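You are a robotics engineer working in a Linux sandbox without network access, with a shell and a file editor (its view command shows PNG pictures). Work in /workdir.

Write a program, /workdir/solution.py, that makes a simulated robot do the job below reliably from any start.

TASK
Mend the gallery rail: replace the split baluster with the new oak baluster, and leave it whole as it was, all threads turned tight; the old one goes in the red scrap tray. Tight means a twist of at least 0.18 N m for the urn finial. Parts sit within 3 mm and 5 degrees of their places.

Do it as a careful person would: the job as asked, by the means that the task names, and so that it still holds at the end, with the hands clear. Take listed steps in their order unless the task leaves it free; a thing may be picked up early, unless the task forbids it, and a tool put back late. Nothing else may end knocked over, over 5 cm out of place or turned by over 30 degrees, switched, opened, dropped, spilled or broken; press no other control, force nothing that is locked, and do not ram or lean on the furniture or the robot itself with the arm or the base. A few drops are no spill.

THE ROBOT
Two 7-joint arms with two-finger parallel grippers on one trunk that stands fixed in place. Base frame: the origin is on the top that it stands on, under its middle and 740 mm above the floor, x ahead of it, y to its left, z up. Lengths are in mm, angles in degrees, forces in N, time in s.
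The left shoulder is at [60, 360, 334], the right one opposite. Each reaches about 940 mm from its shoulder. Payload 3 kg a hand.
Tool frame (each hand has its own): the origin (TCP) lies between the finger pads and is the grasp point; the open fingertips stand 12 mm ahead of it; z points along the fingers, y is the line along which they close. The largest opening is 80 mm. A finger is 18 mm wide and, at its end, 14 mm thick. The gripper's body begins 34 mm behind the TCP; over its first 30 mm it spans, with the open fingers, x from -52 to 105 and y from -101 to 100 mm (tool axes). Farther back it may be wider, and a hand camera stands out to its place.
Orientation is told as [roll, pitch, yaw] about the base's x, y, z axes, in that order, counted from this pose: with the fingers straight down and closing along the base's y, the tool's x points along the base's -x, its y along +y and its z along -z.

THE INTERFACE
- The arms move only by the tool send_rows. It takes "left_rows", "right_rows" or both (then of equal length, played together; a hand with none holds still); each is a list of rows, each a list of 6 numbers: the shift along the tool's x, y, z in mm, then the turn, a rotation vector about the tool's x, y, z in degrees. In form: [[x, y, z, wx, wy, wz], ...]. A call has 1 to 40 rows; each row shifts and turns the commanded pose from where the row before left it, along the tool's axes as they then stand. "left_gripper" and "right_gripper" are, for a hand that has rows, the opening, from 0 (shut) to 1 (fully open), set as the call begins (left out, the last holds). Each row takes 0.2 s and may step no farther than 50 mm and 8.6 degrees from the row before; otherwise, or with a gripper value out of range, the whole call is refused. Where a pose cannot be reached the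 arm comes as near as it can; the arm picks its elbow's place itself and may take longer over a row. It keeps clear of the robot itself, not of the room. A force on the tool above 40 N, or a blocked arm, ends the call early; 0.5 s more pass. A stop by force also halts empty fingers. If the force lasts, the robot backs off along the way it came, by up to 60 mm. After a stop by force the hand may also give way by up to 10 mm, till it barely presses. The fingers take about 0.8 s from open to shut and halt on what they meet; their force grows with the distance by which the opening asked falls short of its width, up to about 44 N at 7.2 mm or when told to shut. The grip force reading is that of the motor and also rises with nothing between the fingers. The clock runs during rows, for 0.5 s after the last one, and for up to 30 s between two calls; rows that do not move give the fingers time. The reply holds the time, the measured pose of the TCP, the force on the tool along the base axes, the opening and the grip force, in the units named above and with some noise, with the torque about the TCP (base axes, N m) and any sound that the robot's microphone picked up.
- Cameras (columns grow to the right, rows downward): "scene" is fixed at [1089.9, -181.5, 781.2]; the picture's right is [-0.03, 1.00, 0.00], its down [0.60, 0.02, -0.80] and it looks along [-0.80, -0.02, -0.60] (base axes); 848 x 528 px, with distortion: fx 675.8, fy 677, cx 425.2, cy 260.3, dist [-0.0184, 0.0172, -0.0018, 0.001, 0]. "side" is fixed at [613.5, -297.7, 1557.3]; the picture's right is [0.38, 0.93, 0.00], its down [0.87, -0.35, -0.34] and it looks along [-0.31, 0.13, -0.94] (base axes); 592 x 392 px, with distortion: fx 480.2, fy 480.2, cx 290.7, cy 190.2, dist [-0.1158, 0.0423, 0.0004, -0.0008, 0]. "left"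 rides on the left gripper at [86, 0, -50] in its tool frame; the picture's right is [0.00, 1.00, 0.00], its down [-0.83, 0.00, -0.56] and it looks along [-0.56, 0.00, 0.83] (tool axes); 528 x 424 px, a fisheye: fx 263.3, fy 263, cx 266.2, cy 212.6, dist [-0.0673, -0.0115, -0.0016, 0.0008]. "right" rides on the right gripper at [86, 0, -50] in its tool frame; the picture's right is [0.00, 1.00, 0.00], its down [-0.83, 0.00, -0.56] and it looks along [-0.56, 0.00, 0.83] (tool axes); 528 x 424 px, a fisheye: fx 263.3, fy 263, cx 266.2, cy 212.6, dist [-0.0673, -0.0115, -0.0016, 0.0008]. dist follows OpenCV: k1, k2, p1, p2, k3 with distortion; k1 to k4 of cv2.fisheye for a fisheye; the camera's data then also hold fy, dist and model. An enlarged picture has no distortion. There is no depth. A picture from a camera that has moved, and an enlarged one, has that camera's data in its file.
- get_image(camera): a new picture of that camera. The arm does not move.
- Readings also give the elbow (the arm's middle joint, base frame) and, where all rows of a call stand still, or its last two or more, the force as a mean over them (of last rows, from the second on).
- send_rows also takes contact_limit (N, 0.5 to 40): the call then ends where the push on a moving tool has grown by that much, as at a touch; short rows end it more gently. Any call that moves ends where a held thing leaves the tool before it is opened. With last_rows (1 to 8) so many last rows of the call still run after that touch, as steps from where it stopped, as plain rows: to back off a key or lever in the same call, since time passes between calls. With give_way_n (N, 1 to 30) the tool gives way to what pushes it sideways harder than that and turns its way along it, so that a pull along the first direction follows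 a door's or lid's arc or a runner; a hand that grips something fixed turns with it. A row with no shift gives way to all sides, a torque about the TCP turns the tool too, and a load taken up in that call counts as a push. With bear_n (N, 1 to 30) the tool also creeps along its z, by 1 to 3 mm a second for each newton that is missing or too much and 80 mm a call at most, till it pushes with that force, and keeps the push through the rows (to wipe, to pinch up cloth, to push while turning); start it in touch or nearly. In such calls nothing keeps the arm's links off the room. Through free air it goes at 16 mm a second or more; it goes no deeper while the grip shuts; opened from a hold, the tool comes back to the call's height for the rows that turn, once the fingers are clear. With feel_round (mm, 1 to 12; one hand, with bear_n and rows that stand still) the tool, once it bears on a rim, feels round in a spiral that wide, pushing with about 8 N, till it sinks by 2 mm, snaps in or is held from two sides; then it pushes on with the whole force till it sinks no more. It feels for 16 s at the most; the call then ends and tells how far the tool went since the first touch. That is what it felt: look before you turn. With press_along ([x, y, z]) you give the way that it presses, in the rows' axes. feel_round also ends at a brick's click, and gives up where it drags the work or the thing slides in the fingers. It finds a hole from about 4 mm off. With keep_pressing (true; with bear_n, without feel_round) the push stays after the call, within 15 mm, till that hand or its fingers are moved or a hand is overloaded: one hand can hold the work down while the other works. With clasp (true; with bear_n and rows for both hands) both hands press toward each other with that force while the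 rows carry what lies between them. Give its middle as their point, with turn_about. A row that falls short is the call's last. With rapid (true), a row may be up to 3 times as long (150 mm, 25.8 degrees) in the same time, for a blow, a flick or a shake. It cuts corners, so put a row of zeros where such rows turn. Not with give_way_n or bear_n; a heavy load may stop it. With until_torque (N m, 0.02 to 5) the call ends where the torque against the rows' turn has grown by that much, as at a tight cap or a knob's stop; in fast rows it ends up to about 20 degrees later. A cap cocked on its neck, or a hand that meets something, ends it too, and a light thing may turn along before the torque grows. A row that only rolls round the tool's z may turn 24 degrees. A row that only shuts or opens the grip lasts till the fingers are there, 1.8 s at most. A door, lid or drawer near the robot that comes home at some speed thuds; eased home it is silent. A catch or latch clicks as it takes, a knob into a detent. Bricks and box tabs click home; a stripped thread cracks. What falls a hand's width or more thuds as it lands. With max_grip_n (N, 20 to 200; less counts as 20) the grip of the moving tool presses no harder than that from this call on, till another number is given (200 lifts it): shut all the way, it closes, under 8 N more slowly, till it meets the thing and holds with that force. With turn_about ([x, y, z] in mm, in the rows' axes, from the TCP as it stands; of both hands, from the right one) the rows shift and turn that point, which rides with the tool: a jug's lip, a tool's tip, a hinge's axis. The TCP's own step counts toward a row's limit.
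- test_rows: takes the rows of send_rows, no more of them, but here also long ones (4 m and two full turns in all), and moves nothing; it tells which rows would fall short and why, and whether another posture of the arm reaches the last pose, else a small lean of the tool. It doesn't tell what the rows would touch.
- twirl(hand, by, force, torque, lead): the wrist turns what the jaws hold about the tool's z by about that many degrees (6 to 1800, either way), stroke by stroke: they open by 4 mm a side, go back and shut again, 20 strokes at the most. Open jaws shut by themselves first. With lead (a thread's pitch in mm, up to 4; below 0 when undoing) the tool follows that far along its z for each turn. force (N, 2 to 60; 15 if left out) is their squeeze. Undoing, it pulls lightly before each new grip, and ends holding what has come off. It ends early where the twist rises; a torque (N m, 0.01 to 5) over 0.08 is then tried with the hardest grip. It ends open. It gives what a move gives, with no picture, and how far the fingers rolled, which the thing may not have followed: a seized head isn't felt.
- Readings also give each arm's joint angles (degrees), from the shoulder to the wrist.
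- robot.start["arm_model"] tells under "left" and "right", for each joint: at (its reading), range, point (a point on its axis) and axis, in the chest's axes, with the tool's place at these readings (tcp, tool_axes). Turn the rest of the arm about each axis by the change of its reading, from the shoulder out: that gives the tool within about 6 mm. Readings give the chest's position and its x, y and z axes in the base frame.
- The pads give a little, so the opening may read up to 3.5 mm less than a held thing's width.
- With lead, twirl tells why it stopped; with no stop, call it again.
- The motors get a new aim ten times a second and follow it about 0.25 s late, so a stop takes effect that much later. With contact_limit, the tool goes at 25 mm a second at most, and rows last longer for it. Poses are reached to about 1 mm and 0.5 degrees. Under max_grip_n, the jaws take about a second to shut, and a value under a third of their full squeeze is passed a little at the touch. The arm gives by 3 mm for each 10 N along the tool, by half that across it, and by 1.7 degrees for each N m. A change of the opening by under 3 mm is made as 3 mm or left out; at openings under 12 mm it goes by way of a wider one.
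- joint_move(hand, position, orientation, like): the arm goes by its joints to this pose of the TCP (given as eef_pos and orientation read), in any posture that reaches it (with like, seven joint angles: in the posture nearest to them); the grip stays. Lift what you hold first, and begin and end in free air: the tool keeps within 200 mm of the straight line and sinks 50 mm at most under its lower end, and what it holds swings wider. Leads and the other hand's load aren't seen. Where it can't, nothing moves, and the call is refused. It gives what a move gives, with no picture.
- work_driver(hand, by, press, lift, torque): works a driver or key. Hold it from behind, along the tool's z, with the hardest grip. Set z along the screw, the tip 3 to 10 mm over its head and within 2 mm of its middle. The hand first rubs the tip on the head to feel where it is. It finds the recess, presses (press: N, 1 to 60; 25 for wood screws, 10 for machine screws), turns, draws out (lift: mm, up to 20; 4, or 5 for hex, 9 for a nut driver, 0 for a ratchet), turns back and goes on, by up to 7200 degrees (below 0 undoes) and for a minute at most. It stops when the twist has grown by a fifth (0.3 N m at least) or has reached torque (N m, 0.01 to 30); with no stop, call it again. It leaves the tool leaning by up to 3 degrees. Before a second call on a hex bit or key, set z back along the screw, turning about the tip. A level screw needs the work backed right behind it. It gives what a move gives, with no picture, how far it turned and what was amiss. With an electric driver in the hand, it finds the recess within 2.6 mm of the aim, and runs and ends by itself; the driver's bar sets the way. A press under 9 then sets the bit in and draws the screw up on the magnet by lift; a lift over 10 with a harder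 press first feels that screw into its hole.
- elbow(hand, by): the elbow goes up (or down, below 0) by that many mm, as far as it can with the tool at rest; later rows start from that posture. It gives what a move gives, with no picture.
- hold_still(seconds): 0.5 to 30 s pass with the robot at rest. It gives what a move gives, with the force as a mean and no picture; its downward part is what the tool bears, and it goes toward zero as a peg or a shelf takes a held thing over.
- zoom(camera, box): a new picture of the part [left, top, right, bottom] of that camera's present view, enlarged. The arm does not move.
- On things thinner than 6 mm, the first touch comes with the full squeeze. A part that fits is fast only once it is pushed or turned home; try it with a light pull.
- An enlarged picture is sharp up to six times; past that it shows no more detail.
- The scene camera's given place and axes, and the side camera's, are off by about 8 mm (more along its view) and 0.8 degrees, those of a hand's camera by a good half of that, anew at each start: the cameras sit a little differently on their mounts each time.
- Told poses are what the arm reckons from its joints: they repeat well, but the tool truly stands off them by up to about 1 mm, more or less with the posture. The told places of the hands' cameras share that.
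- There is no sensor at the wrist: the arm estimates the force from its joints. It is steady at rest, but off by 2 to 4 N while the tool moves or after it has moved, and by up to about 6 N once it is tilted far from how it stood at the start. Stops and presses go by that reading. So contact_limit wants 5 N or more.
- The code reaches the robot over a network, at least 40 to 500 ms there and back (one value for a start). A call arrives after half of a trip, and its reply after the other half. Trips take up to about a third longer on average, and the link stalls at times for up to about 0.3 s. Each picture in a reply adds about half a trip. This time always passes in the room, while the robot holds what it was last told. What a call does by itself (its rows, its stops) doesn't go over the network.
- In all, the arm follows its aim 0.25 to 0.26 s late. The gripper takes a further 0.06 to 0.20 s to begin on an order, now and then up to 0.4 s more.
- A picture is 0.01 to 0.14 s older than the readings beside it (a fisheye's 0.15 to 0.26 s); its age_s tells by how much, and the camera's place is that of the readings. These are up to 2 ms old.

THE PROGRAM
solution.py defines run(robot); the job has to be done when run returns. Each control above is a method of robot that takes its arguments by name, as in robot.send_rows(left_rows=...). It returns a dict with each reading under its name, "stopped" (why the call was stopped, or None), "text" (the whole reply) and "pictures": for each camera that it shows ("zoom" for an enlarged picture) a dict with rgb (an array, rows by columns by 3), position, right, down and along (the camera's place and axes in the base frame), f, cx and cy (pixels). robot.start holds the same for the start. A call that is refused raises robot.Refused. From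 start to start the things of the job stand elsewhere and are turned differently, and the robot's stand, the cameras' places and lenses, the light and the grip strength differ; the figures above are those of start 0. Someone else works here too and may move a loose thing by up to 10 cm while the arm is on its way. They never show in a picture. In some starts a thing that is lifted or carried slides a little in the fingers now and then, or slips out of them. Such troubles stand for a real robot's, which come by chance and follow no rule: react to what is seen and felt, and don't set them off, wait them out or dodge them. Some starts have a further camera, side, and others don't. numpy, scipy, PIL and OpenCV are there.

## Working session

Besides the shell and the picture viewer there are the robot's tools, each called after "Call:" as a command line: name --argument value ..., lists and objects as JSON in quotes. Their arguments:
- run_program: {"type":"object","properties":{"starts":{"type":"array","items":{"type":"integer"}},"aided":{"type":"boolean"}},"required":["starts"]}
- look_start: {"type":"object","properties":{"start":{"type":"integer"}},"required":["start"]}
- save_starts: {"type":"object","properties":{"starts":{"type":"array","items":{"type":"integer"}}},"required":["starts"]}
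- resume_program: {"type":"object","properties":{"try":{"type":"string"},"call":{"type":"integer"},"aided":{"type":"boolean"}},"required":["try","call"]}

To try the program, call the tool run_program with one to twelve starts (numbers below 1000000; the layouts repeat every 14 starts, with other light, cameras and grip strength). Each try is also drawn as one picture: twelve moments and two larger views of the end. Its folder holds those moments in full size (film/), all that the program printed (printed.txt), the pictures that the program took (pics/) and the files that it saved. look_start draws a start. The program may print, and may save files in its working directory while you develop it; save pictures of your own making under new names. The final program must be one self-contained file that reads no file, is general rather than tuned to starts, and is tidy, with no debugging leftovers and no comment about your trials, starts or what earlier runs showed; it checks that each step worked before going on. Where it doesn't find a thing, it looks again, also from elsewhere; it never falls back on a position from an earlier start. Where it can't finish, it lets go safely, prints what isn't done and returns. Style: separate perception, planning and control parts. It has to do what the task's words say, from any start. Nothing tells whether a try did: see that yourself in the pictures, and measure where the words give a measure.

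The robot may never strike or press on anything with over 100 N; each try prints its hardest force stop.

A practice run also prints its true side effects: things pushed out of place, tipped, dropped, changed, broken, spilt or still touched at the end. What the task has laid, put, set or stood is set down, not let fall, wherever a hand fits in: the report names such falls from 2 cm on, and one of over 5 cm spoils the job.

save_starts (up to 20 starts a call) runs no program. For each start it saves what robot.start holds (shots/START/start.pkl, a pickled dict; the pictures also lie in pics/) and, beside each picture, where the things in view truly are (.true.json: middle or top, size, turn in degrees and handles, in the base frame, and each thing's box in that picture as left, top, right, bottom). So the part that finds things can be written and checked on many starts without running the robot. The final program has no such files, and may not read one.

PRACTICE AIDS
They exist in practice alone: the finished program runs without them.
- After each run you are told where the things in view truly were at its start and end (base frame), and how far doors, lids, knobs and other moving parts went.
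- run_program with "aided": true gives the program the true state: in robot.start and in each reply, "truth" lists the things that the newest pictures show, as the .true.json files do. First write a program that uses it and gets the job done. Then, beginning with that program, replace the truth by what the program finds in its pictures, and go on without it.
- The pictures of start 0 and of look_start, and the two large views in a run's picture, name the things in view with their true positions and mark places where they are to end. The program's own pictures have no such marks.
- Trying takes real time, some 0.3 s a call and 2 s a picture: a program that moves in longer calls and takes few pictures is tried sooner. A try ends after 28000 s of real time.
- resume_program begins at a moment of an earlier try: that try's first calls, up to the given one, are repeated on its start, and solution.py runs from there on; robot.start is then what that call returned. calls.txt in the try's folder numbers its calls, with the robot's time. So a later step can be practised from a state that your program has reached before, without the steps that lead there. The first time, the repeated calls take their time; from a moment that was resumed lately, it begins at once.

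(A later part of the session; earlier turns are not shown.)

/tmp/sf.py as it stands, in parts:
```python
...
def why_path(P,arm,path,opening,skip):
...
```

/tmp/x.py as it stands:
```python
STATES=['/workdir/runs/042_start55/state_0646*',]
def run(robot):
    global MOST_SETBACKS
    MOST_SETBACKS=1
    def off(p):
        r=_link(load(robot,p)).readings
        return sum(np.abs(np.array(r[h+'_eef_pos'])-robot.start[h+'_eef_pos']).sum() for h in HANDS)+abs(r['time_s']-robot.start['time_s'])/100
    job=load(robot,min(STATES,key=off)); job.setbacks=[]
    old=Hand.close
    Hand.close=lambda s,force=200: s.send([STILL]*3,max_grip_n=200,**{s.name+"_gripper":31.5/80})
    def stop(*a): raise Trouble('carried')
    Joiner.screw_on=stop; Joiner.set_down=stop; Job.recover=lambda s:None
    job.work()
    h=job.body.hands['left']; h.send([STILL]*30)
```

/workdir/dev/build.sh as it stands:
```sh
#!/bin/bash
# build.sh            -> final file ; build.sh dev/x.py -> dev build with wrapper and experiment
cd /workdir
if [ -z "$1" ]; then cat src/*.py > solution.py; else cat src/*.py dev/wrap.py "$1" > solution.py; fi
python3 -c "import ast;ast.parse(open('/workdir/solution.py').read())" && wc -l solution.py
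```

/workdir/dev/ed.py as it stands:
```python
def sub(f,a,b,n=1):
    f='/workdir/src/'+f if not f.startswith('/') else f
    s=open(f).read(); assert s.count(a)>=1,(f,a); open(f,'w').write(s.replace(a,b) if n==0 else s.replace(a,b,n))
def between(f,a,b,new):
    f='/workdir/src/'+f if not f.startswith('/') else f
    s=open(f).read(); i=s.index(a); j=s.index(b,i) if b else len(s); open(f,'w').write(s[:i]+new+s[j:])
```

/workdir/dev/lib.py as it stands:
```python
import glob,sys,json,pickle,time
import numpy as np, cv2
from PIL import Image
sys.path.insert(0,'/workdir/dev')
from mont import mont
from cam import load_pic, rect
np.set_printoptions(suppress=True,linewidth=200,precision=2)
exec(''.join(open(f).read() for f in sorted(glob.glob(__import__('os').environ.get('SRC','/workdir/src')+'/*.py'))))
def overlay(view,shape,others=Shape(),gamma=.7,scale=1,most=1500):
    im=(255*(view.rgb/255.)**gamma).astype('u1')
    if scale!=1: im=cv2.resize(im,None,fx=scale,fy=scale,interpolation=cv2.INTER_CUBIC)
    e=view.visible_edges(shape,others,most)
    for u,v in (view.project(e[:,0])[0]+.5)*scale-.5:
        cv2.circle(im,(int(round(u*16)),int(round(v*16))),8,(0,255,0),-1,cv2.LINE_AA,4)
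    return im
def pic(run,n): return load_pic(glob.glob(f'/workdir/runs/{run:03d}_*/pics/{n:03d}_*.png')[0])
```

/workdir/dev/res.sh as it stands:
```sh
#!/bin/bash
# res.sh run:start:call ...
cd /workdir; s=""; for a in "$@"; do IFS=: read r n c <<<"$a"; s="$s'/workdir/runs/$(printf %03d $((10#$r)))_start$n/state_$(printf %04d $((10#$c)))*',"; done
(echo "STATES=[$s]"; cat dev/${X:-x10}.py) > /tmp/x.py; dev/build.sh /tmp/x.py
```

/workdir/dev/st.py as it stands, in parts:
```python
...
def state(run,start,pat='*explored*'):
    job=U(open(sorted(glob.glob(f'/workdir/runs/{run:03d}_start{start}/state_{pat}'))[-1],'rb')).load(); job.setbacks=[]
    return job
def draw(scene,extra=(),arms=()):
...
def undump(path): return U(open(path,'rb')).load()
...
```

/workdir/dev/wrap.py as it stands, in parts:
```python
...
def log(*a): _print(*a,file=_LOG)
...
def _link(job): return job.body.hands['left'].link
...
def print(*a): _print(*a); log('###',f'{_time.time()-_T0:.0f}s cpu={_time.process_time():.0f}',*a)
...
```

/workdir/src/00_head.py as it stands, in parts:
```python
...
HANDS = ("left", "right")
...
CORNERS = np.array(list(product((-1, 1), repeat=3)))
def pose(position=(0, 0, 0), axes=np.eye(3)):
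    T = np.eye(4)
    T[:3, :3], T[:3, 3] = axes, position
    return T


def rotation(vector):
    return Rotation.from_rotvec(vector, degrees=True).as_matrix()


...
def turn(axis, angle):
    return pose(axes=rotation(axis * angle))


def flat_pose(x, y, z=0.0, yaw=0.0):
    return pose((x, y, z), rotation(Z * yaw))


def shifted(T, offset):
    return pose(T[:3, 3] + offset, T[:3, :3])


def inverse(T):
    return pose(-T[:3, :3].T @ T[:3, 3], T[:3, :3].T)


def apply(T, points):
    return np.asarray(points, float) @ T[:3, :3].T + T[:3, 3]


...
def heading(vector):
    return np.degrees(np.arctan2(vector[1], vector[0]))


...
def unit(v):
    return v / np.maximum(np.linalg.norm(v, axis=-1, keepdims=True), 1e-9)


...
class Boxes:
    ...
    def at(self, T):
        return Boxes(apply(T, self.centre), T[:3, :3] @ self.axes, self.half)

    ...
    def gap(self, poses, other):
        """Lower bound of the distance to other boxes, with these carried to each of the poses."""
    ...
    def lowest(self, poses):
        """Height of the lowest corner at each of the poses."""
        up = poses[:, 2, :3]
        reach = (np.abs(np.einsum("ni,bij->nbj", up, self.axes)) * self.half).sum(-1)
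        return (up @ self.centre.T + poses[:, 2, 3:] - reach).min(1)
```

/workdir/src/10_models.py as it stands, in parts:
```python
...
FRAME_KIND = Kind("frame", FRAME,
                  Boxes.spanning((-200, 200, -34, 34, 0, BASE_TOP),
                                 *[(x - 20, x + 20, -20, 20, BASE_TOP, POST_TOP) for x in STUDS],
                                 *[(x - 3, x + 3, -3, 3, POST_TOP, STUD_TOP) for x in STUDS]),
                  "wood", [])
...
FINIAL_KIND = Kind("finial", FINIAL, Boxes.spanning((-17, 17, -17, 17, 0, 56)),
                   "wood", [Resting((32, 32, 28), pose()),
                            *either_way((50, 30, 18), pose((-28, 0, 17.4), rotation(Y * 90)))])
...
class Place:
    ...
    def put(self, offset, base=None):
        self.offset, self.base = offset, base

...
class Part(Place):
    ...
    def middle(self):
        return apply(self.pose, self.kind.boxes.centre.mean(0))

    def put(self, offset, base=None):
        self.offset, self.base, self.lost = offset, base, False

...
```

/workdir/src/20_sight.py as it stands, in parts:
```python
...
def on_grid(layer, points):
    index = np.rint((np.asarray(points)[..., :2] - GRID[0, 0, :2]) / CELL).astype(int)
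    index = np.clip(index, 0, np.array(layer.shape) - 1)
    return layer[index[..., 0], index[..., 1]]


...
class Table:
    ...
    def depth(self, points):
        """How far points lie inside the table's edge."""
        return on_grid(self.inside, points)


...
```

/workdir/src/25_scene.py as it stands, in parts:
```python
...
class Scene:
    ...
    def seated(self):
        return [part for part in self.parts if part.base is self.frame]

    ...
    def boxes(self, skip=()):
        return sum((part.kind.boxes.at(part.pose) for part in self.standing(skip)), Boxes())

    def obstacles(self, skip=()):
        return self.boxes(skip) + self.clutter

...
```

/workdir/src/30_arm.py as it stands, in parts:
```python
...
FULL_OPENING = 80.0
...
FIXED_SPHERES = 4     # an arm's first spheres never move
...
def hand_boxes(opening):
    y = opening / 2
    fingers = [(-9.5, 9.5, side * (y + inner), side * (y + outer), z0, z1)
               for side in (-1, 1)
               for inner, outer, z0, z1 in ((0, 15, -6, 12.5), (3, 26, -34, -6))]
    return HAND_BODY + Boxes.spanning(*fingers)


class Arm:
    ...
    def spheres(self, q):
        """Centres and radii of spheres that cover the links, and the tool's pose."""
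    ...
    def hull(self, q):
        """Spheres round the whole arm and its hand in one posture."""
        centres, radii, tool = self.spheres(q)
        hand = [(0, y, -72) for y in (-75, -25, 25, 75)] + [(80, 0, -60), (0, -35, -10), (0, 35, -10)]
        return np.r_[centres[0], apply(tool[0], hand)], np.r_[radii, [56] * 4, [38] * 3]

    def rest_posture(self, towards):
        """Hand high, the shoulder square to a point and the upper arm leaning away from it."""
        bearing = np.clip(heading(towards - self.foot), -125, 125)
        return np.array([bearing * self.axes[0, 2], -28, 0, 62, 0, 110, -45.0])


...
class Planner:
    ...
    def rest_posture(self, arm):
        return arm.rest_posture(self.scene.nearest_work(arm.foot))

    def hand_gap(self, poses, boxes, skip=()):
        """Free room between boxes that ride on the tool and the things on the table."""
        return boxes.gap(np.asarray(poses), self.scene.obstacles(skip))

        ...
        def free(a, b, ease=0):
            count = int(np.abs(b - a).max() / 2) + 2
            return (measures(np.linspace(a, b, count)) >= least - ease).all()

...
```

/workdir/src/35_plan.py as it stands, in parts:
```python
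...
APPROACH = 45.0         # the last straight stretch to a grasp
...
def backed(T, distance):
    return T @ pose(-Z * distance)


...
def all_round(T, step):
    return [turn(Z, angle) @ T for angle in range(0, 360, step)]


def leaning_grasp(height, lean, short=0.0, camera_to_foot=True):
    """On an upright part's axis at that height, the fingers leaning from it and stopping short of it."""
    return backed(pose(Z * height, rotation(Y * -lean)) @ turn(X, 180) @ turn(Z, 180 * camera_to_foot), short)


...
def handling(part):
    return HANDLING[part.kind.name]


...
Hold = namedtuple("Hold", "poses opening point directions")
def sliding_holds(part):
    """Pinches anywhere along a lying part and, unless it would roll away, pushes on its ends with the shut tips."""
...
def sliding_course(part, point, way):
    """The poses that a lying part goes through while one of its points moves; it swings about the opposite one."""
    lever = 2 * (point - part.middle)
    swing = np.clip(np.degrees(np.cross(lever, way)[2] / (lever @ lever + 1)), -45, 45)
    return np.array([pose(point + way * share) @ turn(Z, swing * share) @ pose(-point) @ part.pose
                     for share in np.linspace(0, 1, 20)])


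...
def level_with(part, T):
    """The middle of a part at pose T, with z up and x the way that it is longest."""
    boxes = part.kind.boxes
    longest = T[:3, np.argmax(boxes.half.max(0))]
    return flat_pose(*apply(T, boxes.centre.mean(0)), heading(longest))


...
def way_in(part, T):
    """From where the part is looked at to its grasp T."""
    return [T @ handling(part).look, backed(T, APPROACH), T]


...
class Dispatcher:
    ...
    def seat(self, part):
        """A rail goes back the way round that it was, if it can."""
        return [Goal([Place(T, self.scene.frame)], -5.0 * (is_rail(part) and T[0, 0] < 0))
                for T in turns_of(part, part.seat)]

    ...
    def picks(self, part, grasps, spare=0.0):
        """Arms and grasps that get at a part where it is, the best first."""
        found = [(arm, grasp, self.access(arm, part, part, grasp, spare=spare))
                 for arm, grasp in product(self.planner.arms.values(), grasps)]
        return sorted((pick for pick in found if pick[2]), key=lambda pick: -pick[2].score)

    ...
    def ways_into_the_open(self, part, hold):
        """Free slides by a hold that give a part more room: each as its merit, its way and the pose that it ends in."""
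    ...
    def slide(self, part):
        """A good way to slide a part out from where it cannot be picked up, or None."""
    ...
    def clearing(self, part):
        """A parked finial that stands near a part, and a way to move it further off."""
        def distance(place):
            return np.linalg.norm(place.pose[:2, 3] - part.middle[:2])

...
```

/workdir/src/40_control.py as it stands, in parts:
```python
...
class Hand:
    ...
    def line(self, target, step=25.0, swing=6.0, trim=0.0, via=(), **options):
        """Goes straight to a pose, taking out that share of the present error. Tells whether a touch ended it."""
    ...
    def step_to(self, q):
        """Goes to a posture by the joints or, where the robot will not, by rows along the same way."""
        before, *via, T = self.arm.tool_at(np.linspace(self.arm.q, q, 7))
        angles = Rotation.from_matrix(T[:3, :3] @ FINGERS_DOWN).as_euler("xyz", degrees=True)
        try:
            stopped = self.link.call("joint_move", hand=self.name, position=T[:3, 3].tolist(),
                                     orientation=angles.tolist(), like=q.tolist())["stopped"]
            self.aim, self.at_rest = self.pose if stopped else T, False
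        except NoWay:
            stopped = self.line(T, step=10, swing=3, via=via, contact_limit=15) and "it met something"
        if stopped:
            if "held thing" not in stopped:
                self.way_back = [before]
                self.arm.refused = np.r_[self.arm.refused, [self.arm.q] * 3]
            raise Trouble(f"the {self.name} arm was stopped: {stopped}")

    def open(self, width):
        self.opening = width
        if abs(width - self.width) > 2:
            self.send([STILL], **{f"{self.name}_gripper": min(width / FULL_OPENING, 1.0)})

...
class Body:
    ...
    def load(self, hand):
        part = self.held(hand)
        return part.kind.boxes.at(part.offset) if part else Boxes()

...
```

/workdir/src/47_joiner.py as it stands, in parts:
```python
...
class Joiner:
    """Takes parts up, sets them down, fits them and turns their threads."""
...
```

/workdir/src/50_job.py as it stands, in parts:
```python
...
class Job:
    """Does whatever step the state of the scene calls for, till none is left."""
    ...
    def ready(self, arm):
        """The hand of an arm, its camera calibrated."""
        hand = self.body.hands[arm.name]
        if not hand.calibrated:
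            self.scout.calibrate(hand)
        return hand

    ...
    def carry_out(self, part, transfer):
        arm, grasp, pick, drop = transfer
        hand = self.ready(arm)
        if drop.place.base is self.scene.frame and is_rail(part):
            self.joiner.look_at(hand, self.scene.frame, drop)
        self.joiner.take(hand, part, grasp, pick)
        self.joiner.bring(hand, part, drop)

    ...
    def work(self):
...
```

```bash
cd /workdir/dev; cat > /tmp/p.py <<'E'
from st import *
import re,ast
rows=[]
for f in sorted(glob.glob('/workdir/runs/0[34]*/log.txt')):
    d=os.path.dirname(f); ex=glob.glob(d+'/state_*explored*')
    if not ex: continue
    try: j=undump(ex[0])
    except Exception: continue
    P=j.body.planner; q={}
    for l in open(f):
        m=re.match(r'#(\d+) \S+ joint_move ([lr]) .* w=([\d.]+)/.* q=(\[.*\]) dq',l); ok=True
        if m: h={'l':'left','r':'right'}[m[2]]; qq=np.array(eval(m[4]),float); q[h]=qq; w=float(m[3])
        else:
            m=re.match(r'#(\d+) joint_move REFUSED (.*?) (\{.*\})',l)
            if not m: continue
            k=ast.literal_eval(m[3]); h=k['hand']; qq=np.array(k['like']); ok=False
        o='left' if h=='right' else 'right'
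        if o not in q: continue
        a,b=P.arms[h],P.arms[o]; c,r,tool=a.spheres(qq); oc,orr=b.hull(q[o])
        dl=(np.linalg.norm(c[0][FIXED_SPHERES:,None]-oc,axis=-1)-r[FIXED_SPHERES:,None]-orr); dh=hand_boxes(w).distance(apply(inverse(tool[0]),oc))-orr[:,None]
        i,k=np.unravel_index(dl.argmin(),dl.shape); k2,i2=np.unravel_index(dh.argmin(),dh.shape)
        rows.append((ok,os.path.basename(d),m[1],h[0],dl.min(),i+FIXED_SPHERES,k,dh.min(),i2,k2))
print(len(rows))
for r in rows:
    if not r[0]: print('REF',*[round(x) if isinstance(x,float) else x for x in r[1:]])
for name,gi,ki,ii in (('link',4,6,5),('hand',7,9,8)):
    for k in range(0,39):
        g=sorted((round(r[gi]),int(r[ii])) for r in rows if r[0] and r[ki]==k and r[gi]<45)
        if g: print(name,'other',k,len(g),g[:8])
E
OMP_NUM_THREADS=1 PYTHONPATH=.:$PYTHONPATH python3 /tmp/p.py
```

```text
11705
REF 035_start42 131 l 102 31 6 43 1 6
REF 035_start42 670 l 119 31 6 57 1 6
REF 035_start42 672 l 130 31 6 70 1 6
REF 036_start42 638 r 380 16 37 498 0 1
REF 036_start42 640 r 440 16 37 471 0 1
REF 036_start42 642 r 428 27 37 432 1 7
REF 036_start42 648 r 415 16 37 480 1 8
REF 036_start44 292 r 470 16 38 828 1 1
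REF 036_start44 818 r 468 16 38 834 1 1
REF 042_start55 1363 l 148 27 9 212 1 6
REF 042_start55 1379 l 255 27 9 300 2 7
REF 042_start55 1382 l 145 27 16 151 1 6
REF 048_start28 140 l 50 30 6 27 1 6
REF 048_start29 154 l 68 24 6 25 1 6
REF 048_start29 156 l 148 31 6 58 0 6
REF 048_start38 763 r 245 31 38 147 7 38
REF 048_start41 479 l 293 30 37 281 1 37
link other 6 56 [(25, 31), (26, 31), (28, 24), (28, 27), (28, 31), (29, 31), (32, 24), (32, 31)]
link other 7 15 [(37, 31), (37, 31), (37, 31), (38, 31), (39, 31), (39, 31), (40, 31), (40, 31)]
link other 8 17 [(21, 29), (25, 29), (26, 28), (26, 31), (27, 29), (28, 28), (28, 28), (29, 28)]
link other 14 1 [(34, 29)]
link other 16 5 [(35, 27), (36, 27), (38, 27), (39, 27), (39, 27)]
link other 32 9 [(13, 27), (15, 27), (34, 27), (38, 27), (39, 24), (40, 31), (41, 24), (42, 24)]
link other 35 1 [(20, 27)]
link other 36 6 [(28, 27), (29, 27), (34, 27), (40, 27), (42, 27), (43, 27)]
link other 37 59 [(-7, 27), (7, 27), (9, 27), (13, 29), (13, 31), (14, 27), (17, 27), (18, 27)]
link other 38 54 [(-14, 27), (-4, 27), (2, 29), (7, 27), (9, 27), (17, 27), (18, 28), (20, 27)]
hand other 2 3 [(39, 0), (43, 0), (45, 0)]
hand other 3 2 [(39, 0), (42, 3)]
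hand other 4 8 [(28, 0), (39, 0), (43, 1), (43, 1), (43, 1), (44, 1), (45, 1), (45, 1)]
hand other 5 69 [(20, 1), (22, 1), (23, 1), (24, 1), (24, 1), (25, 1), (25, 2), (26, 1)]
hand other 6 294 [(9, 0), (14, 1), (15, 1), (16, 1), (16, 1), (18, 0), (19, 1), (19, 1)]
hand other 7 130 [(17, 2), (19, 1), (20, 1), (24, 0), (24, 2), (24, 2), (24, 2), (25, 1)]
hand other 8 64 [(19, 3), (22, 1), (22, 1), (23, 1), (23, 1), (23, 1), (24, 1), (26, 1)]
hand other 9 32 [(22, 3), (23, 1), (24, 3), (25, 3), (25, 7), (26, 3), (26, 3), (26, 3)]
hand other 10 60 [(21, 3), (23, 3), (24, 0), (24, 3), (24, 3), (25, 0), (25, 0), (25, 3)]
hand other 11 7 [(21, 3), (25, 3), (27, 3), (27, 3), (28, 3), (34, 3), (35, 3)]
hand other 13 2 [(41, 1), (45, 1)]
hand other 32 1 [(-13, 2)]
hand other 37 23 [(0, 1), (13, 1), (21, 1), (25, 1), (26, 1), (27, 1), (30, 1), (31, 1)]
hand other 38 18 [(9, 1), (14, 1), (14, 1), (16, 1), (27, 1), (28, 1), (28, 2), (30, 1)]
```

```bash
cd /workdir/dev; cat > /tmp/e.py <<'E'
from ed import *
sub('40_control.py','''            stopped = self.line(T, step=10, swing=3, via=via, contact_limit=15) and "it met something"
''','''            stopped = "it fell short"
            with suppress(NoWay):
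                stopped = self.line(T, step=10, swing=3, via=via, contact_limit=15) and "it met something"
''')
sub('30_arm.py','''        """Spheres round the whole arm and its hand in one posture."""''','''        """Spheres round the whole arm and its hand in one posture, wide enough for the other arm to keep off them."""''')
sub('30_arm.py','np.r_[radii, [56] * 4, [38] * 3]','np.r_[radii, [56] * 4, [38] * 3] + 8')
E
PYTHONPATH=. python3 /tmp/e.py; grep -n "hull(" ../src/*.py | cut -c1-140; cat dry2.py; (OMP_NUM_THREADS=1 PYTHONPATH=.:$PYTHONPATH nohup python3 dry2.py 0 1 2 3 4 5 6 > /tmp/d1.txt 2>&1 &  OMP_NUM_THREADS=1 PYTHONPATH=.:$PYTHONPATH nohup python3 dry2.py 7 8 9 10 11 12 13 > /tmp/d2.txt 2>&1 &) ; sleep 5; cat /tmp/d1.txt
```

```text
../src/30_arm.py:115:    def hull(self, q):
../src/30_arm.py:156:            MAST, other.hull(self.rest_posture(other) if other_rests else other.q)))
from st import *
def plen(arm,way):
    qs=np.concatenate([np.linspace(a,b,12) for a,b in zip(way,way[1:])]); p=arm.tool_at(qs)[:,:3,3]
    return np.linalg.norm(np.diff(p,axis=0),axis=1).sum()
def dry(job,tag):
    sc,d,P=job.scene,job.dispatcher,job.body.planner; extra=[]; tot={}; low=[]
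    for a in P.arms.values(): a.q=P.rest_posture(a); a.trails=deque(maxlen=12); a.refused=np.zeros((0,7))
    def move(part,goals):
        try: t=d.transfer(part,goals)
        except Trouble:
            out.append('RELAY'); t=None
            for s in filter(None,d.stopovers(part,goals)):
                with suppress(Trouble): t=d.transfer(part,s); break
            if t is None: raise Trouble('stuck')
        arm=t.arm; o=P.other(arm); o.q=P.rest_posture(o)
        w2=P.route(arm,t.pick.postures[-1],t.drop.postures[-1],handling(part).width,part.kind.boxes.at(inverse(t.grasp)),[part]+sc.lying_on(part))
        L=plen(arm,[t.pick.postures[-1]]+w2); tot[part.kind.name[-4:]]=tot.get(part.kind.name[-4:],0)+L
        room=min(P.gaps(arm,a.postures,hand_boxes(opening_for(part,t.grasp)),[part]+sc.lying_on(part),True)[0].min() for a in (t.pick,t.drop))
        st='/%d'%np.ptp((t.pick if part.base else t.drop).rolls) if part.kind is FINIAL_KIND else ''
        pl=t.drop.place; at=''
        if pl.base is sc.frame: part.put(pl.offset,sc.frame); part.tight=True
        else:
            part.put(pl.pose); extra.append(part.kind.boxes.at(part.pose))
            if part.kind is FINIAL_KIND: at='(%d,%d)'%tuple(part.middle[:2])
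        arm.q=t.drop.postures[1]
        out.append(f"{part.name[:3]}{arm.name[0].upper()}{L:.0f}{at}r{room:.0f}{st}")
    job.move=move; job.inspected=True; out=[]; t0=time.process_time()
    while (s:=job.next_step()) and len(out)<20:
        try: s[1]()
        except Trouble as e: out.append(f'FAIL {s[0]}: {e}'); del job.move; dump(job,f'/tmp/fail{tag}.pkl'); break
    print('L%d'%tag,f'cpu {time.process_time()-t0:.0f}',{k:int(v) for k,v in tot.items()},' '.join(out),flush=True)
    cv2.imwrite(f'/workdir/dev/view/dry{tag}.png',draw(sc,extra)[...,::-1])
if __name__=='__main__':
    for n in map(int,sys.argv[1:]):
        job=state(30 if n<7 else 31,28+n); job.scout.views=[]; dry(job,n)
```

```bash
cd /workdir; cat > dev/x15.py <<'E'
def shove(job,part):
    sc,d=job.scene,job.dispatcher; L=apply(inverse(sc.frame.pose),part.middle); gap=abs(L[1])-45
    to=-np.sign(L[1])*unit(sc.frame.pose[:3,1]*[1,1,0])
    def side_pushes(part):
        leaning=[T for lean in (24,36,50) for s in (True,False) for T in all_round(leaning_grasp(0,lean,0,s),15)]
        touch=pose((part.middle-to*11)*[1,1,0],rotation(Z*heading(to)))
        yield Hold(np.array([backed(touch@pose((-b,0,3+9*abs(T[2,0])))@T,12) for T in leaning if abs(T[0,1])<.1 for b in (12,17)]),0,part.middle,[to])
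    keep=sliding_holds
    for left in (6,12,20):
        d.ways_into_the_open=lambda part,hold:[(0,to*(gap-left+4),shifted(part.pose,to*(gap-left)))]
        globals()['sliding_holds']=side_pushes
        g=d.slide(part)
        del d.ways_into_the_open; globals()['sliding_holds']=keep
        if g: print('  shove to',left); job.joiner.slide(job.ready(g.arm),part,g); return True
def where(sc,part,T=None):
    T=part.pose if T is None else T; L=inverse(sc.frame.pose); return '(%d,%d,%d°)'%(*apply(L@T,part.kind.boxes.centre.mean(0))[:2],(heading(L[:3,:3]@level_with(part,T)[:3,0])+90)%180-90)
_jslide=Joiner.slide
def _js(s,hand,part,g):
    print('  SLIDE',hand.name,'opening',g.opening,'way',inverse(s.scene.frame.pose)[:2,:3]@g.way,'from',where(s.scene,part),'expected',where(s.scene,part,g.outcome)); _jslide(s,hand,part,g)
Joiner.slide=_js
def run(robot):
    global MOST_SETBACKS
    MOST_SETBACKS=10
    def off(p):
        r=_link(load(robot,p)).readings
        return sum(np.abs(np.array(r[h+'_eef_pos'])-robot.start[h+'_eef_pos']).sum() for h in HANDS)+abs(r['time_s']-robot.start['time_s'])/100
    job=load(robot,min(STATES,key=off)); sc,d=job.scene,job.dispatcher; job.setbacks=[]; part=sc.new
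    for n in range(3):
        if shove(job,part): break
        f,t=d.clearing(part); print('  clearing',f.name); job.carry_out(f,t)
    old=Job.next_step
    def nxt(self):
        if part.base is sc.frame: return None
        if not part.lost: print('   at',where(sc,part))
        return old(self)
    Job.next_step=nxt
    job.work()
E
for s in 29 32 33 34 38 41; do ls runs/048_start$s/state_*fit-the-new* | tr '\n' ' '; echo; done; sleep 540; cat /tmp/d1.txt /tmp/d2.txt
```

```text
runs/048_start29/state_0394_fit-the-new-baluster.pkl runs/048_start29/state_0438_fit-the-new-baluster.pkl runs/048_start29/state_0479_fit-the-new-baluster.pkl runs/048_start29/state_0513_fit-the-new-baluster.pkl 
runs/048_start32/state_0471_fit-the-new-baluster.pkl runs/048_start32/state_0508_fit-the-new-baluster.pkl runs/048_start32/state_0537_fit-the-new-baluster.pkl 
runs/048_start33/state_0398_fit-the-new-baluster.pkl runs/048_start33/state_0434_fit-the-new-baluster.pkl runs/048_start33/state_0470_fit-the-new-baluster.pkl 
runs/048_start34/state_0425_fit-the-new-baluster.pkl runs/048_start34/state_0470_fit-the-new-baluster.pkl runs/048_start34/state_0499_fit-the-new-baluster.pkl 
runs/048_start38/state_0438_fit-the-new-baluster.pkl runs/048_start38/state_0478_fit-the-new-baluster.pkl runs/048_start38/state_0515_fit-the-new-baluster.pkl 
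runs/048_start41/state_0495_fit-the-new-baluster.pkl runs/048_start41/state_0534_fit-the-new-baluster.pkl runs/048_start41/state_0571_fit-the-new-baluster.pkl 
L0 cpu 101 {'nial': 1297, 'rail': 1464, 'ster': 613} finL372(250,-260)r25/222 finL237(210,70)r33/300 topR378r51 subR364r55 splL320r48 newL293r45 subR357r55 topR366r51 finL465r31/246 finR224r33/192
L1 cpu 90 {'nial': 1336, 'rail': 1478, 'ster': 550} finL405(260,-240)r25/90 finR291(210,80)r28/300 topR386r48 subR366r55 splL312r55 newR239r80 subR360r55 topR368r51 finL358r26/96 finR283r28/294
L2 cpu 98 {'nial': 1664, 'rail': 1823, 'ster': 550} finL261(350,-80)r42/300 finL497(350,450)r57/168 topR464r74 subR453r73 splL299r60 newL252r80 subR443r45 topR463r76 finL254r41/258 finL653r48/192
L3 cpu 77 {'nial': 1222, 'rail': 1444, 'ster': 607} finL290(310,-100)r19/30 finR310(380,-40)r45/300 topL373r45 subL354r63 splL357r60 newL250r69 subL352r64 topL366r45 finL319r19/30 finR304r45/300
L4 cpu 76 {'nial': 1416, 'rail': 1498, 'ster': 511} finL312(260,-260)r18/30 finL415(520,280)r91/300 topR384r42 subR364r52 splL286r63 newR225r80 subR368r55 topR382r49 finL267r18/30 finL422r101/270
L5 cpu 80 {'nial': 1198, 'rail': 2464, 'ster': 526} finL284(270,-180)r31/102 finR315(100,170)r35/300 topL622r36 subL611r47 splL315r63 newR211r69 subL612r33 topL619r41 finL294r30/102 finR305r36/276
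L7 cpu 104 {'nial': 1149, 'rail': 1268, 'ster': 509} finL241(150,-220)r25/300 finR334(290,-70)r35/300 topR330r41 subR308r47 splL320r63 newR189r80 subR307r47 topR323r41 finL234r25/300 finR340r35/300
L8 cpu 101 {'nial': 2144, 'rail': 1095, 'ster': 597} finL782(430,450)r64/300 finR275(390,-90)r45/300 topR290r45 subR263r49 splL361r63 newL237r80 subR262r49 topR280r45 finL809r65/300 finR279r45/300
L9 cpu 75 {'nial': 1697, 'rail': 1780, 'ster': 577} finL435(260,-230)r26/48 finL424(510,290)r110/186 topR457r43 subR446r43 splL332r57 newL246r57 subR439r43 topR439r43 finL409r29/48 finL430r110/222
L10 cpu 84 {'nial': 1652, 'rail': 1789, 'ster': 528} finL413(250,-250)r28/48 finL477(630,150)r97/180 topR474r51 subR460r50 splL312r63 newR216r80 subR424r55 topR431r58 finL312r32/48 finL451r110/180
L11 cpu 127 {'nial': 1061, 'rail': 2020, 'ster': 620} finL256(330,-180)r26/108 finR318(70,170)r28/300 topR504r48 subR507r41 splL315r60 newL306r69 subR504r51 topR506r52 finL228r29/108 finR259r28/252
```

```bash
cd /workdir/dev; sleep 100; tail -1 /tmp/d1.txt; tail -2 /tmp/d2.txt; cat > /tmp/p.py <<'E'
from st import *
for n in range(14):
    j=state(30 if n<7 else 31,28+n); sc,d,P=j.scene,j.dispatcher,j.body.planner
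    for a in P.arms.values(): a.q=P.rest_posture(a); a.trails=deque(maxlen=12); a.refused=np.zeros((0,7))
    out=[]
    for f in sc.finials[:1]:
        p=d.picks(f,handling(f).grasps); out.append(' '.join(f'{a.name[0]}{np.ptp(k.rolls):.0f}/{k.score:.1f}' for a,g,k in p[:5])+f' n={len(p)}')
    print(n,out,flush=True)
E
(OMP_NUM_THREADS=1 PYTHONPATH=.:$PYTHONPATH python3 /tmp/p.py > /tmp/m1.txt & SRC=/tmp/src_bak8 OMP_NUM_THREADS=1 PYTHONPATH=.:$PYTHONPATH python3 /tmp/p.py > /tmp/m2.txt; wait); paste -d'\n' /tmp/m1.txt /tmp/m2.txt
```

```text
L6 cpu 141 {'nial': 1540, 'rail': 1363, 'ster': 593} finL307(260,-200)r23/78 finL421(630,210)r110/222 topR346r33 subR336r37 splL325r63 newL269r80 subR336r37 topR346r33 finL401r27/120 finL412r110/258
L11 cpu 127 {'nial': 1061, 'rail': 2020, 'ster': 620} finL256(330,-180)r26/108 finR318(70,170)r28/300 topR504r48 subR507r41 splL315r60 newL306r69 subR504r51 topR506r52 finL228r29/108 finR259r28/252
L12 cpu 109 {'nial': 2275, 'rail': 966, 'ster': 627} finL853(380,450)r55/300 finR251(210,200)r49/300 topL272r26 subL210r32 splL342r63 newL285r80 subL211r41 topL273r33 finL923r33/204 finR250r52/276
0 ['l270/0.1 l222/-0.1 l156/-0.2 l270/-0.3 l192/-0.4 n=10']
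0 ['l240/0.1 l270/0.1 l156/-0.2 l270/-0.3 l210/-0.3 n=10']
1 ['l60/-1.6 l78/-1.7 l96/-2.0 n=3']
1 ['l126/-0.0 l126/-0.2 l114/-0.9 l78/-1.2 l96/-1.4 n=5']
2 ['l300/1.1 l294/1.1 l264/1.1 l270/1.1 l234/1.0 n=12']
2 ['l300/1.1 l294/1.1 l264/1.1 l270/1.1 l234/1.0 n=12']
3 ['l30/-2.6 n=1']
3 ['l36/-1.4 n=1']
4 ['l30/-2.9 n=1']
4 ['l42/-1.3 n=1']
5 ['l102/0.2 l102/-0.8 l102/-1.0 n=3']
5 ['l120/0.4 l120/0.2 l120/0.2 l120/0.1 l120/-0.2 n=6']
6 ['l120/-0.3 l120/-0.4 n=2']
6 ['l120/-0.3 l120/-0.4 n=2']
7 ['l300/1.0 l294/1.0 l270/1.0 l264/1.0 l240/1.0 n=24']
7 ['l300/1.0 l294/1.0 l270/1.0 l264/1.0 l240/1.0 n=24']
8 ['l300/1.1 l282/1.0 l270/1.0 l252/1.0 l240/1.0 n=12']
8 ['l300/1.1 l282/1.0 l270/1.0 l252/1.0 l240/1.0 n=12']
9 ['l48/-1.3 l48/-2.2 n=2']
9 ['l60/-0.8 l60/-0.9 n=2']
10 ['l48/-1.2 n=1']
10 ['l60/-0.8 n=1']
11 ['l108/0.6 l108/0.6 l108/0.3 n=3']
11 ['l300/1.1 l276/1.1 l282/0.9 l162/0.5 l246/0.2 n=11']
12 ['l300/0.9 l282/0.8 l252/0.8 l222/0.7 l300/0.7 n=11']
12 ['l300/0.9 l282/0.8 l252/0.8 l222/0.7 l300/0.7 n=11']
13 ['l54/-1.0 n=1']
13 ['l72/-0.6 l72/-1.4 n=2']
```

```bash
cd /workdir/dev; cat > /tmp/e.py <<'E'
from ed import *
sub('30_arm.py','''        """Spheres round the whole arm and its hand in one posture, wide enough for the other arm to keep off them."""''','''        """Spheres round the whole arm and its hand in one posture."""''')
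sub('30_arm.py','np.r_[radii, [56] * 4, [38] * 3] + 8','np.r_[radii, [56] * 4, [38] * 3]')
E
PYTHONPATH=. python3 /tmp/e.py; cat > /tmp/p.py <<'E'
from st import *
for n in range(14):
    j=state(30 if n<7 else 31,28+n); sc=j.scene; F=sc.frame.pose
    ends=[f.middle[:2] for f in sc.finials]
    print(n,F[:2,3].round(),round(heading(F[:3,0])),'finials',*[e.round() for e in ends],'foot dist',[round(min(np.linalg.norm(e-a.foot[:2]) for a in j.body.planner.arms.values())) for e in ends],'mast',[round(np.linalg.norm(e)) for e in ends],'split',sc.split.seat[0,3],'new',sc.new.middle[:2].round(),'tray',sc.tray.middle[:2].round(),round(heading(sc.tray.pose[:3,0])))
E
OMP_NUM_THREADS=1 PYTHONPATH=.:$PYTHONPATH python3 /tmp/p.py; cd ..; X=x15 dev/res.sh 48:29:438 48:32:508 48:33:434 48:34:470 48:38:478 48:41:534
```

```text
0 [148. -88.] 30 finials [   2. -171.] [294.  -4.] foot dist [198, 426] mast [171, 294] split 56.0 new [433. -62.] tray [417. 105.] 135
1 [148. -90.] 36 finials [  12. -189.] [284.   8.] foot dist [177, 417] mast [189, 284] split 56.0 new [400. -71.] tray [417. 106.] 135
2 [209. -79.] 109 finials [ 263. -238.] [155.  80.] foot dist [237, 296] mast [355, 174] split 56.0 new [350. 163.] tray [220. 270.] 0
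3 [ 170. -109.] 91 finials [ 172. -277.] [167.  59.] foot dist [140, 319] mast [326, 177] split 56.0 new [296. 124.] tray [221. 269.] 0
4 [143. -79.] 58 finials [  55. -222.] [231.  64.] foot dist [138, 341] mast [229, 240] split 56.0 new [ 382. -103.] tray [419. 105.] 135
5 [137. -47.] 54 finials [  39. -184.] [235.  89.] foot dist [177, 322] mast [188, 251] split 56.0 new [385. -30.] tray [419. 177.] 135
6 [155. -28.] 35 finials [  18. -125.] [292.  69.] foot dist [239, 372] mast [126, 300] split 56.0 new [419.  15.] tray [417. 176.] 135
7 [259.  56.] 47 finials [144. -66.] [374. 179.] foot dist [305, 362] mast [159, 414] split 56.0 new [452.  33.] tray [560. 246.] 135
8 [265. -18.] 46 finials [ 149. -139.] [381. 104.] foot dist [238, 411] mast [204, 395] split 56.0 new [517.  94.] tray [558. 247.] 135
9 [ 123. -100.] 45 finials [   3. -218.] [242.  19.] foot dist [153, 387] mast [218, 242] split 56.0 new [384. -62.] tray [418. 107.] 135
10 [132. -81.] 50 finials [  24. -210.] [239.  48.] foot dist [154, 360] mast [212, 244] split 56.0 new [376. -85.] tray [418. 106.] 135
11 [199. -58.] 84 finials [ 181. -226.] [217. 109.] foot dist [181, 296] mast [290, 243] split 56.0 new [347. 144.] tray [220. 270.] -180
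12 [212.   3.] 41 finials [  86. -108.] [338. 114.] foot dist [254, 371] mast [138, 357] split 56.0 new [504.  91.] tray [490. 247.] 135
13 [151. -88.] 43 finials [  29. -204.] [273.  27.] foot dist [159, 396] mast [206, 275] split 56.0 new [373. -55.] tray [418. 106.] 135
2632 solution.py
```

```bash
cd /workdir/dev; cat > /tmp/mc4.py <<'E'
from st import *
rng=np.random.default_rng(int(sys.argv[1])); bad=0
for trial in range(int(sys.argv[2])):
    n=rng.choice([0,1,3,4,5,6,9,10,11,12,13,3,4]); j=state(30 if n<7 else 31,28+n); sc,d,P=j.scene,j.dispatcher,j.body.planner
    F=sc.frame.pose
    while True:
        T=flat_pose(*(F[:2,3]+rng.uniform(-25,25,2)),0,heading(F[:3,0])+rng.uniform(-12,12)); b=FRAME_KIND.boxes.at(T)
        fd=min(b.distance(np.r_[a.foot[:2],15]).min() for a in P.arms.values()); md=b.distance(np.array([0,0,15.])).min()
        if fd>98 and md>68 and FRAME_KIND.boxes.gap(T[None],sc.obstacles([sc.frame]+sc.seated()))[0]>10: break
    sc.frame.put(T)
    for a in P.arms.values(): a.q=P.rest_posture(a); a.trails=deque(maxlen=12); a.refused=np.zeros((0,7))
    out=[len(d.picks(p,handling(p).grasps)) for p in sc.finials+[sc.top_rail,sc.sub_rail,sc.split]]
    bad+=0 in out
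    if 0 in out: print(n,T[:2,3].round(1),round(heading(T[:3,0]),1),'foot %.0f mast %.0f'%(fd,md),sc.finials[0].middle[:2].round(),out,flush=True)
print('bad',bad,'of',trial+1)
E
cat > /tmp/p.py <<'E'
from st import *
for n in range(14):
    j=state(30 if n<7 else 31,28+n); b=FRAME_KIND.boxes.at(j.scene.frame.pose); P=j.body.planner
    print(n,'%.0f/%.0f'%(min(b.distance(np.r_[a.foot[:2],15]).min() for a in P.arms.values()),b.distance(np.array([0,0,15.])).min()),end='  ')
E
OMP_NUM_THREADS=1 PYTHONPATH=.:$PYTHONPATH python3 /tmp/p.py; (OMP_NUM_THREADS=1 PYTHONPATH=.:$PYTHONPATH nohup python3 /tmp/mc4.py 1 120 > /tmp/m4.txt 2>&1 &)
```

```text
0 160/115  1 136/126  2 198/138  3 94/134  4 94/129  5 131/105  6 195/78  7 262/118  8 197/170  9 110/123  10 108/119  11 135/170  12 207/104  13 114/134  
```

Call:
resume_program --try "048_start32" --call 508 --aided true

```text
start 32: the program ran to its end; ended at 1025 s after 107 calls; force stops 0; side effects: none; picture: runs/049_start32/film.png
truly, at the start (base frame, mm): gallery base rail middle [143.0, -78.0, 95.0], turned 59.0 degrees; oak baluster middle [84.0, -174.0, 90.0], turned 59.0 degrees; oak baluster middle [113.0, -126.0, 90.0], turned 59.0 degrees; oak baluster middle [143.0, -78.0, 90.0], turned 59.0 degrees; oak baluster middle [381.0, -102.0, 11.0], turned 34.0 degrees; oak baluster middle [201.0, 17.0, 90.0], turned 59.0 degrees; mortised sub rail middle [143.0, -78.0, 157.0], turned 59.0 degrees; molded top rail middle [143.0, -78.0, 173.0], turned 59.0 degrees; urn finial middle [55.0, -222.0, 209.0], turned 59.0 degrees; urn finial middle [230.0, 65.0, 209.0], turned 59.0 degrees; split baluster middle [172.0, -31.0, 90.0], turned 59.0 degrees; red scrap tray top [417.0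, 106.0, 4.0], turned 45.0 degrees
truly, at the end (base frame, mm): gallery base rail middle [143.0, -79.0, 95.0], turned 59.0 degrees; oak baluster middle [84.0, -174.0, 90.0], turned 59.0 degrees; oak baluster middle [114.0, -126.0, 90.0], turned 59.0 degrees; oak baluster middle [143.0, -79.0, 90.0], turned 59.0 degrees; oak baluster middle [195.0, -115.0, 11.0], turned -18.0 degrees; oak baluster middle [201.0, 17.0, 90.0], turned 59.0 degrees; mortised sub rail middle [231.0, 211.0, 25.0], turned 30.0 degrees; molded top rail middle [230.0, 210.0, 9.0], turned 30.0 degrees; urn finial middle [630.0, 151.0, 28.0], turned 121.0 degrees; urn finial middle [269.0, 350.0, 28.0], turned 153.0 degrees; split baluster middle [418.0, 104.0, 15.0], turned -135.0 degrees; red scrap tray top [417.0, 106.0, 4.0], turned 45.0 degrees; red scrap tray middle [417.0, 106.0, 15.0], turned 45.0 degrees
  clearing first finial
  shove to 6
  SLIDE right opening 0 way [-0.   67.96] from (0,-114,0°) expected (0,-51,0°)
Step: find the new baluster
   at (-4,-63,13°)
Step: fit the new baluster
Setback: no way to get at the new baluster
   at (-4,-63,13°)
Step: fit the new baluster
Setback: no way to get at the new baluster
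   at (-4,-63,13°)
Step: fit the new baluster
Setback: no way to get at the new baluster
   at (-4,-63,13°)
Step: fit the new baluster
Setback: no way to get at the new baluster
   at (-4,-63,13°)
Step: fit the new baluster
Setback: no way to get at the new baluster
   at (-4,-63,13°)
Step: fit the new baluster
Setback: no way to get at the new baluster
   at (-4,-63,13°)
Step: fit the new baluster
Setback: no way to get at the new baluster
```

```bash
cd /workdir/dev; cat /tmp/m4.txt; cat > /tmp/ws.py <<'E'
from st import *
sys.path.insert(0,'/tmp'); from sf import why_path
from collections import Counter
def explain(j,part):
    sc=j.scene; P=j.body.planner; d=j.dispatcher; L=inverse(sc.frame.pose)
    for hold in sliding_holds(part):
        boxes=hand_boxes(hold.opening); free=hold.poses[(boxes.lowest(hold.poses)>.5)&(P.hand_gap(hold.poses,boxes)>1.5)]
        if not len(free): continue
        ways=list(d.ways_into_the_open(part,hold)); c=Counter()
        for m,way,out in ways[::max(1,len(ways)//6)]:
            for arm,T in product(P.arms.values(),free[::max(1,len(free)//12)]):
                c[arm.name[0]+' '+why_path(P,arm,way_in(part,T)+[shifted(T,way),backed(shifted(T,way),APPROACH)],hold.opening,[part])]+=1
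        print('open',hold.opening,'at',apply(L,free[0][:3,3]).round(),'free',len(free),'ways',len(ways),dict(c),flush=True)
if __name__=='__main__':
    j=state(int(sys.argv[1]),int(sys.argv[2]),'*'); explain(j,j.scene.new); cv2.imwrite('/tmp/s.png',draw(j.scene))
E
OMP_NUM_THREADS=1 PYTHONPATH=.:$PYTHONPATH python3 /tmp/ws.py 49 32
```

```text
0 [130.7 -87. ] 21.1 foot 195 mast 94 [ -26. -148.] [0, 24, 3, 7, 5]
open 0 at [-96. -86.  16.] free 33 ways 0 {}
```

```bash
cd /workdir/dev; cat > /tmp/e.py <<'E'
from ed import *
between('35_plan.py','def sliding_holds','def width_held','''def sliding_holds(part):
    """Pinches anywhere along a lying part and, unless it would roll away, pushes with the shut tips."""
    level, (_, width, length) = level_with(part, part.pose), np.sort(part.kind.boxes.half.max(0))
    leaning = [T for lean, side in product((0, 12, 24, 36, 50), (True, False))
               for T in all_round(leaning_grasp(0, lean, 0, side), 15)]
    places = [0] if part.kind is FINIAL_KIND else np.linspace(5 - length, length - 5, 11)
    for along, wider in product(places, (0, 10, 22)):
        yield Hold(np.array([backed(level @ pose(X * along) @ T, 8) for T in leaning]),
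                   min(handling(part).width + handling(part).play + wider, FULL_OPENING),
                   part.middle, [T[:3, 0] for T in all_round(level, 15)])
    if part.kind is FINIAL_KIND:
        return
    spots = [pose(-X * length)] + [flat_pose(along, -width, 0, 90) for along in places[1::4]]
    for side, spot in product((level, level @ turn(Z, 180)), spots):
        touch = side @ spot
        tips = [touch @ pose((-behind, aside, 3 + 9 * abs(T[2, 0]) - touch[2, 3])) @ T
                for T, behind, aside in product(leaning, (12, 17, 23), (-5, 0, 5))]
        yield Hold(np.array(tips) @ pose(-Z * 12), 0, touch[:3, 3],
                   [(touch @ turn(Z, angle))[:3, 0] for angle in (-35, -18, 0, 18, 35)])


def sliding_courses(part, point, way):
    """The poses that a lying part goes through while one of its points moves.

    It swings about the opposite point: freely, or less where that runs along something.
    """
    lever = 2 * (point - part.middle)
    free = np.clip(np.degrees(np.cross(lever, way)[2] / (lever @ lever + 1)), -45, 45)
    for swing in dict.fromkeys((free, free / 2)):
        yield np.array([pose(point + way * share) @ turn(Z, swing * share) @ pose(-point) @ part.pose
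                        for share in np.linspace(0, 1, 20)])


''')
between('35_plan.py','''            course = sliding_course(''','    def slide(self','''            for course in sliding_courses(part, hold.point, direction * length):
                gaps = boxes.gap(course, obstacles)
                before, after = (apply(T, boxes.centre[-1] + boxes.half[-1] * CORNERS) for T in course[[0, -1]])
                gain = on_grid(room, after).mean() - on_grid(room, before).mean()
                if gaps.min() > min(gaps[0], 3) - 4 and gain > 5 and self.scene.table.depth(after).min() > 40:
                    yield gain / 20 - length / 200 + self.planner.random.uniform(), direction * length, course[-1]
                    break

''')
E
PYTHONPATH=. python3 /tmp/e.py; OMP_NUM_THREADS=1 PYTHONPATH=.:$PYTHONPATH python3 /tmp/ws.py 49 32; cat /tmp/m4.txt
```

```text
open 0 at [ 83. -53.  19.] free 4 ways 16 {'l hand@3': 10, 'r hand@3': 10, 'l ok': 21, 'r ok': 21, 'l link': 1, 'r notrack': 1}
open 0 at [-95. -91.  16.] free 100 ways 5 {'l link': 45, 'l ok': 9, 'l far': 5, 'l notrack': 5, 'r notrack': 43, 'r link': 12, 'r far': 5, 'r ok': 4, 'l hand@3': 1, 'r hand@3': 1}
open 0 at [-46. -97.  16.] free 327 ways 0 {}
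open 0 at [  6. -85.  16.] free 234 ways 0 {}
open 0 at [ 52. -74.  16.] free 200 ways 0 {}
0 [130.7 -87. ] 21.1 foot 195 mast 94 [ -26. -148.] [0, 24, 3, 7, 5]
```

```bash
cd /workdir; ls runs/049_start32/state*; tail -2 runs/049_start32/calls.txt | cut -c1-120; sed -i 's/    for n in range(3):/    for n in range(3*(abs(apply(inverse(sc.frame.pose),part.middle)[1])>100)):/' dev/x15.py
```

```text
runs/049_start32/state_0586_find-the-new-baluster.pkl
runs/049_start32/state_0615_fit-the-new-baluster.pkl
614 1024.4 s send_rows
615 1024.6 s zoom
```

```bash
cd /workdir; X=x15 dev/res.sh 49:32:615 48:29:438 48:33:434 48:34:470 48:38:478 48:41:534
```

```text
2642 solution.py
```

Call:
resume_program --try "049_start32" --call 615 --aided true

```text
start 32: the program ran to its end; ended at 1871 s after 374 calls; force stops 0; side effects: none; picture: runs/050_start32/film.png
truly, at the start (base frame, mm): gallery base rail middle [143.0, -78.0, 95.0], turned 59.0 degrees; oak baluster middle [84.0, -174.0, 90.0], turned 59.0 degrees; oak baluster middle [113.0, -126.0, 90.0], turned 59.0 degrees; oak baluster middle [143.0, -78.0, 90.0], turned 59.0 degrees; oak baluster middle [381.0, -102.0, 11.0], turned 34.0 degrees; oak baluster middle [201.0, 17.0, 90.0], turned 59.0 degrees; mortised sub rail middle [143.0, -78.0, 157.0], turned 59.0 degrees; molded top rail middle [143.0, -78.0, 173.0], turned 59.0 degrees; urn finial middle [55.0, -222.0, 209.0], turned 59.0 degrees; urn finial middle [230.0, 65.0, 209.0], turned 59.0 degrees; split baluster middle [172.0, -31.0, 90.0], turned 59.0 degrees; red scrap tray top [417.0, 106.0, 4.0], turned 45.0 degrees
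truly, at the end (base frame, mm): gallery base rail middle [143.0, -79.0, 95.0], turned 59.0 degrees; oak baluster middle [84.0, -174.0, 90.0], turned 59.0 degrees; oak baluster middle [114.0, -126.0, 90.0], turned 59.0 degrees; oak baluster middle [143.0, -79.0, 90.0], turned 59.0 degrees; oak baluster middle [184.0, -113.0, 11.0], turned 151.0 degrees; oak baluster middle [201.0, 17.0, 90.0], turned 59.0 degrees; mortised sub rail middle [231.0, 211.0, 25.0], turned 30.0 degrees; molded top rail middle [230.0, 210.0, 9.0], turned 30.0 degrees; urn finial middle [630.0, 151.0, 28.0], turned 121.0 degrees; urn finial middle [269.0, 350.0, 28.0], turned 153.0 degrees; split baluster middle [418.0, 104.0, 15.0], turned -135.0 degrees; red scrap tray top [417.0, 106.0, 4.0], turned 45.0 degrees; red scrap tray middle [417.0, 106.0, 15.0], turned 45.0 degrees
truly, parts that move: air compressor safety valve ring slides from 0 (shut) to 8 (open) mm: -0 at the start, -0 to -0 on the way, -0 at the end
   at (-4,-63,13°)
Step: fit the new baluster
  SLIDE right opening 0 way [-66.19 -74.96] from (-4,-63,13°) expected (-71,-110,-9°)
Setback: the new baluster needed a stopover
Step: find the new baluster
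   at (-13,-66,11°)
Step: fit the new baluster
  SLIDE right opening 0 way [-68.8  -72.57] from (-13,-66,11°) expected (-82,-110,-11°)
Setback: the new baluster needed a stopover
Step: find the new baluster
   at (-24,-68,8°)
Step: fit the new baluster
  SLIDE left opening 0 way [-72.15 -69.24] from (-24,-68,8°) expected (-95,-109,-14°)
Setback: the new baluster needed a stopover
Step: find the new baluster
   at (-37,-72,5°)
Step: fit the new baluster
  SLIDE right opening 0 way [-114.33  -97.1 ] from (-37,-72,5°) expected (-143,-128,-29°)
Setback: the new baluster needed a stopover
Step: find the new baluster
   at (-60,-76,0°)
Step: fit the new baluster
  SLIDE left opening 0 way [-48.87 -34.81] from (-60,-76,0°) expected (-107,-94,-13°)
Setback: the new baluster needed a stopover
Step: find the new baluster
   at (-78,-77,-3°)
Step: fit the new baluster
  SLIDE left opening 0 way [ 24.64 -96.92] from (-78,-77,-3°) expected (-43,-134,-48°)
Setback: the new baluster needed a stopover
Step: find the new baluster
   at (-77,-100,-31°)
Step: fit the new baluster
Setback: the new baluster needed a stopover
   at (24,-157,1°)
Step: fit the new baluster
Setback: the right arm was stopped: stopped (right hand): the held thing left the tool; the commanded pose is now the measured one
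Step: find the new baluster
   at (3,-51,4°)
Step: fit the new baluster
  SLIDE left opening 0 way [-77.25 -63.5 ] from (3,-51,4°) expected (-70,-86,-18°)
Setback: the new baluster needed a stopover
Step: find the new baluster
   at (-7,-53,2°)
Step: fit the new baluster
  SLIDE right opening 0 way [-175.66 -132.45] from (-7,-53,2°) expected (-164,-134,-42°)
Setback: the new baluster needed a stopover
```

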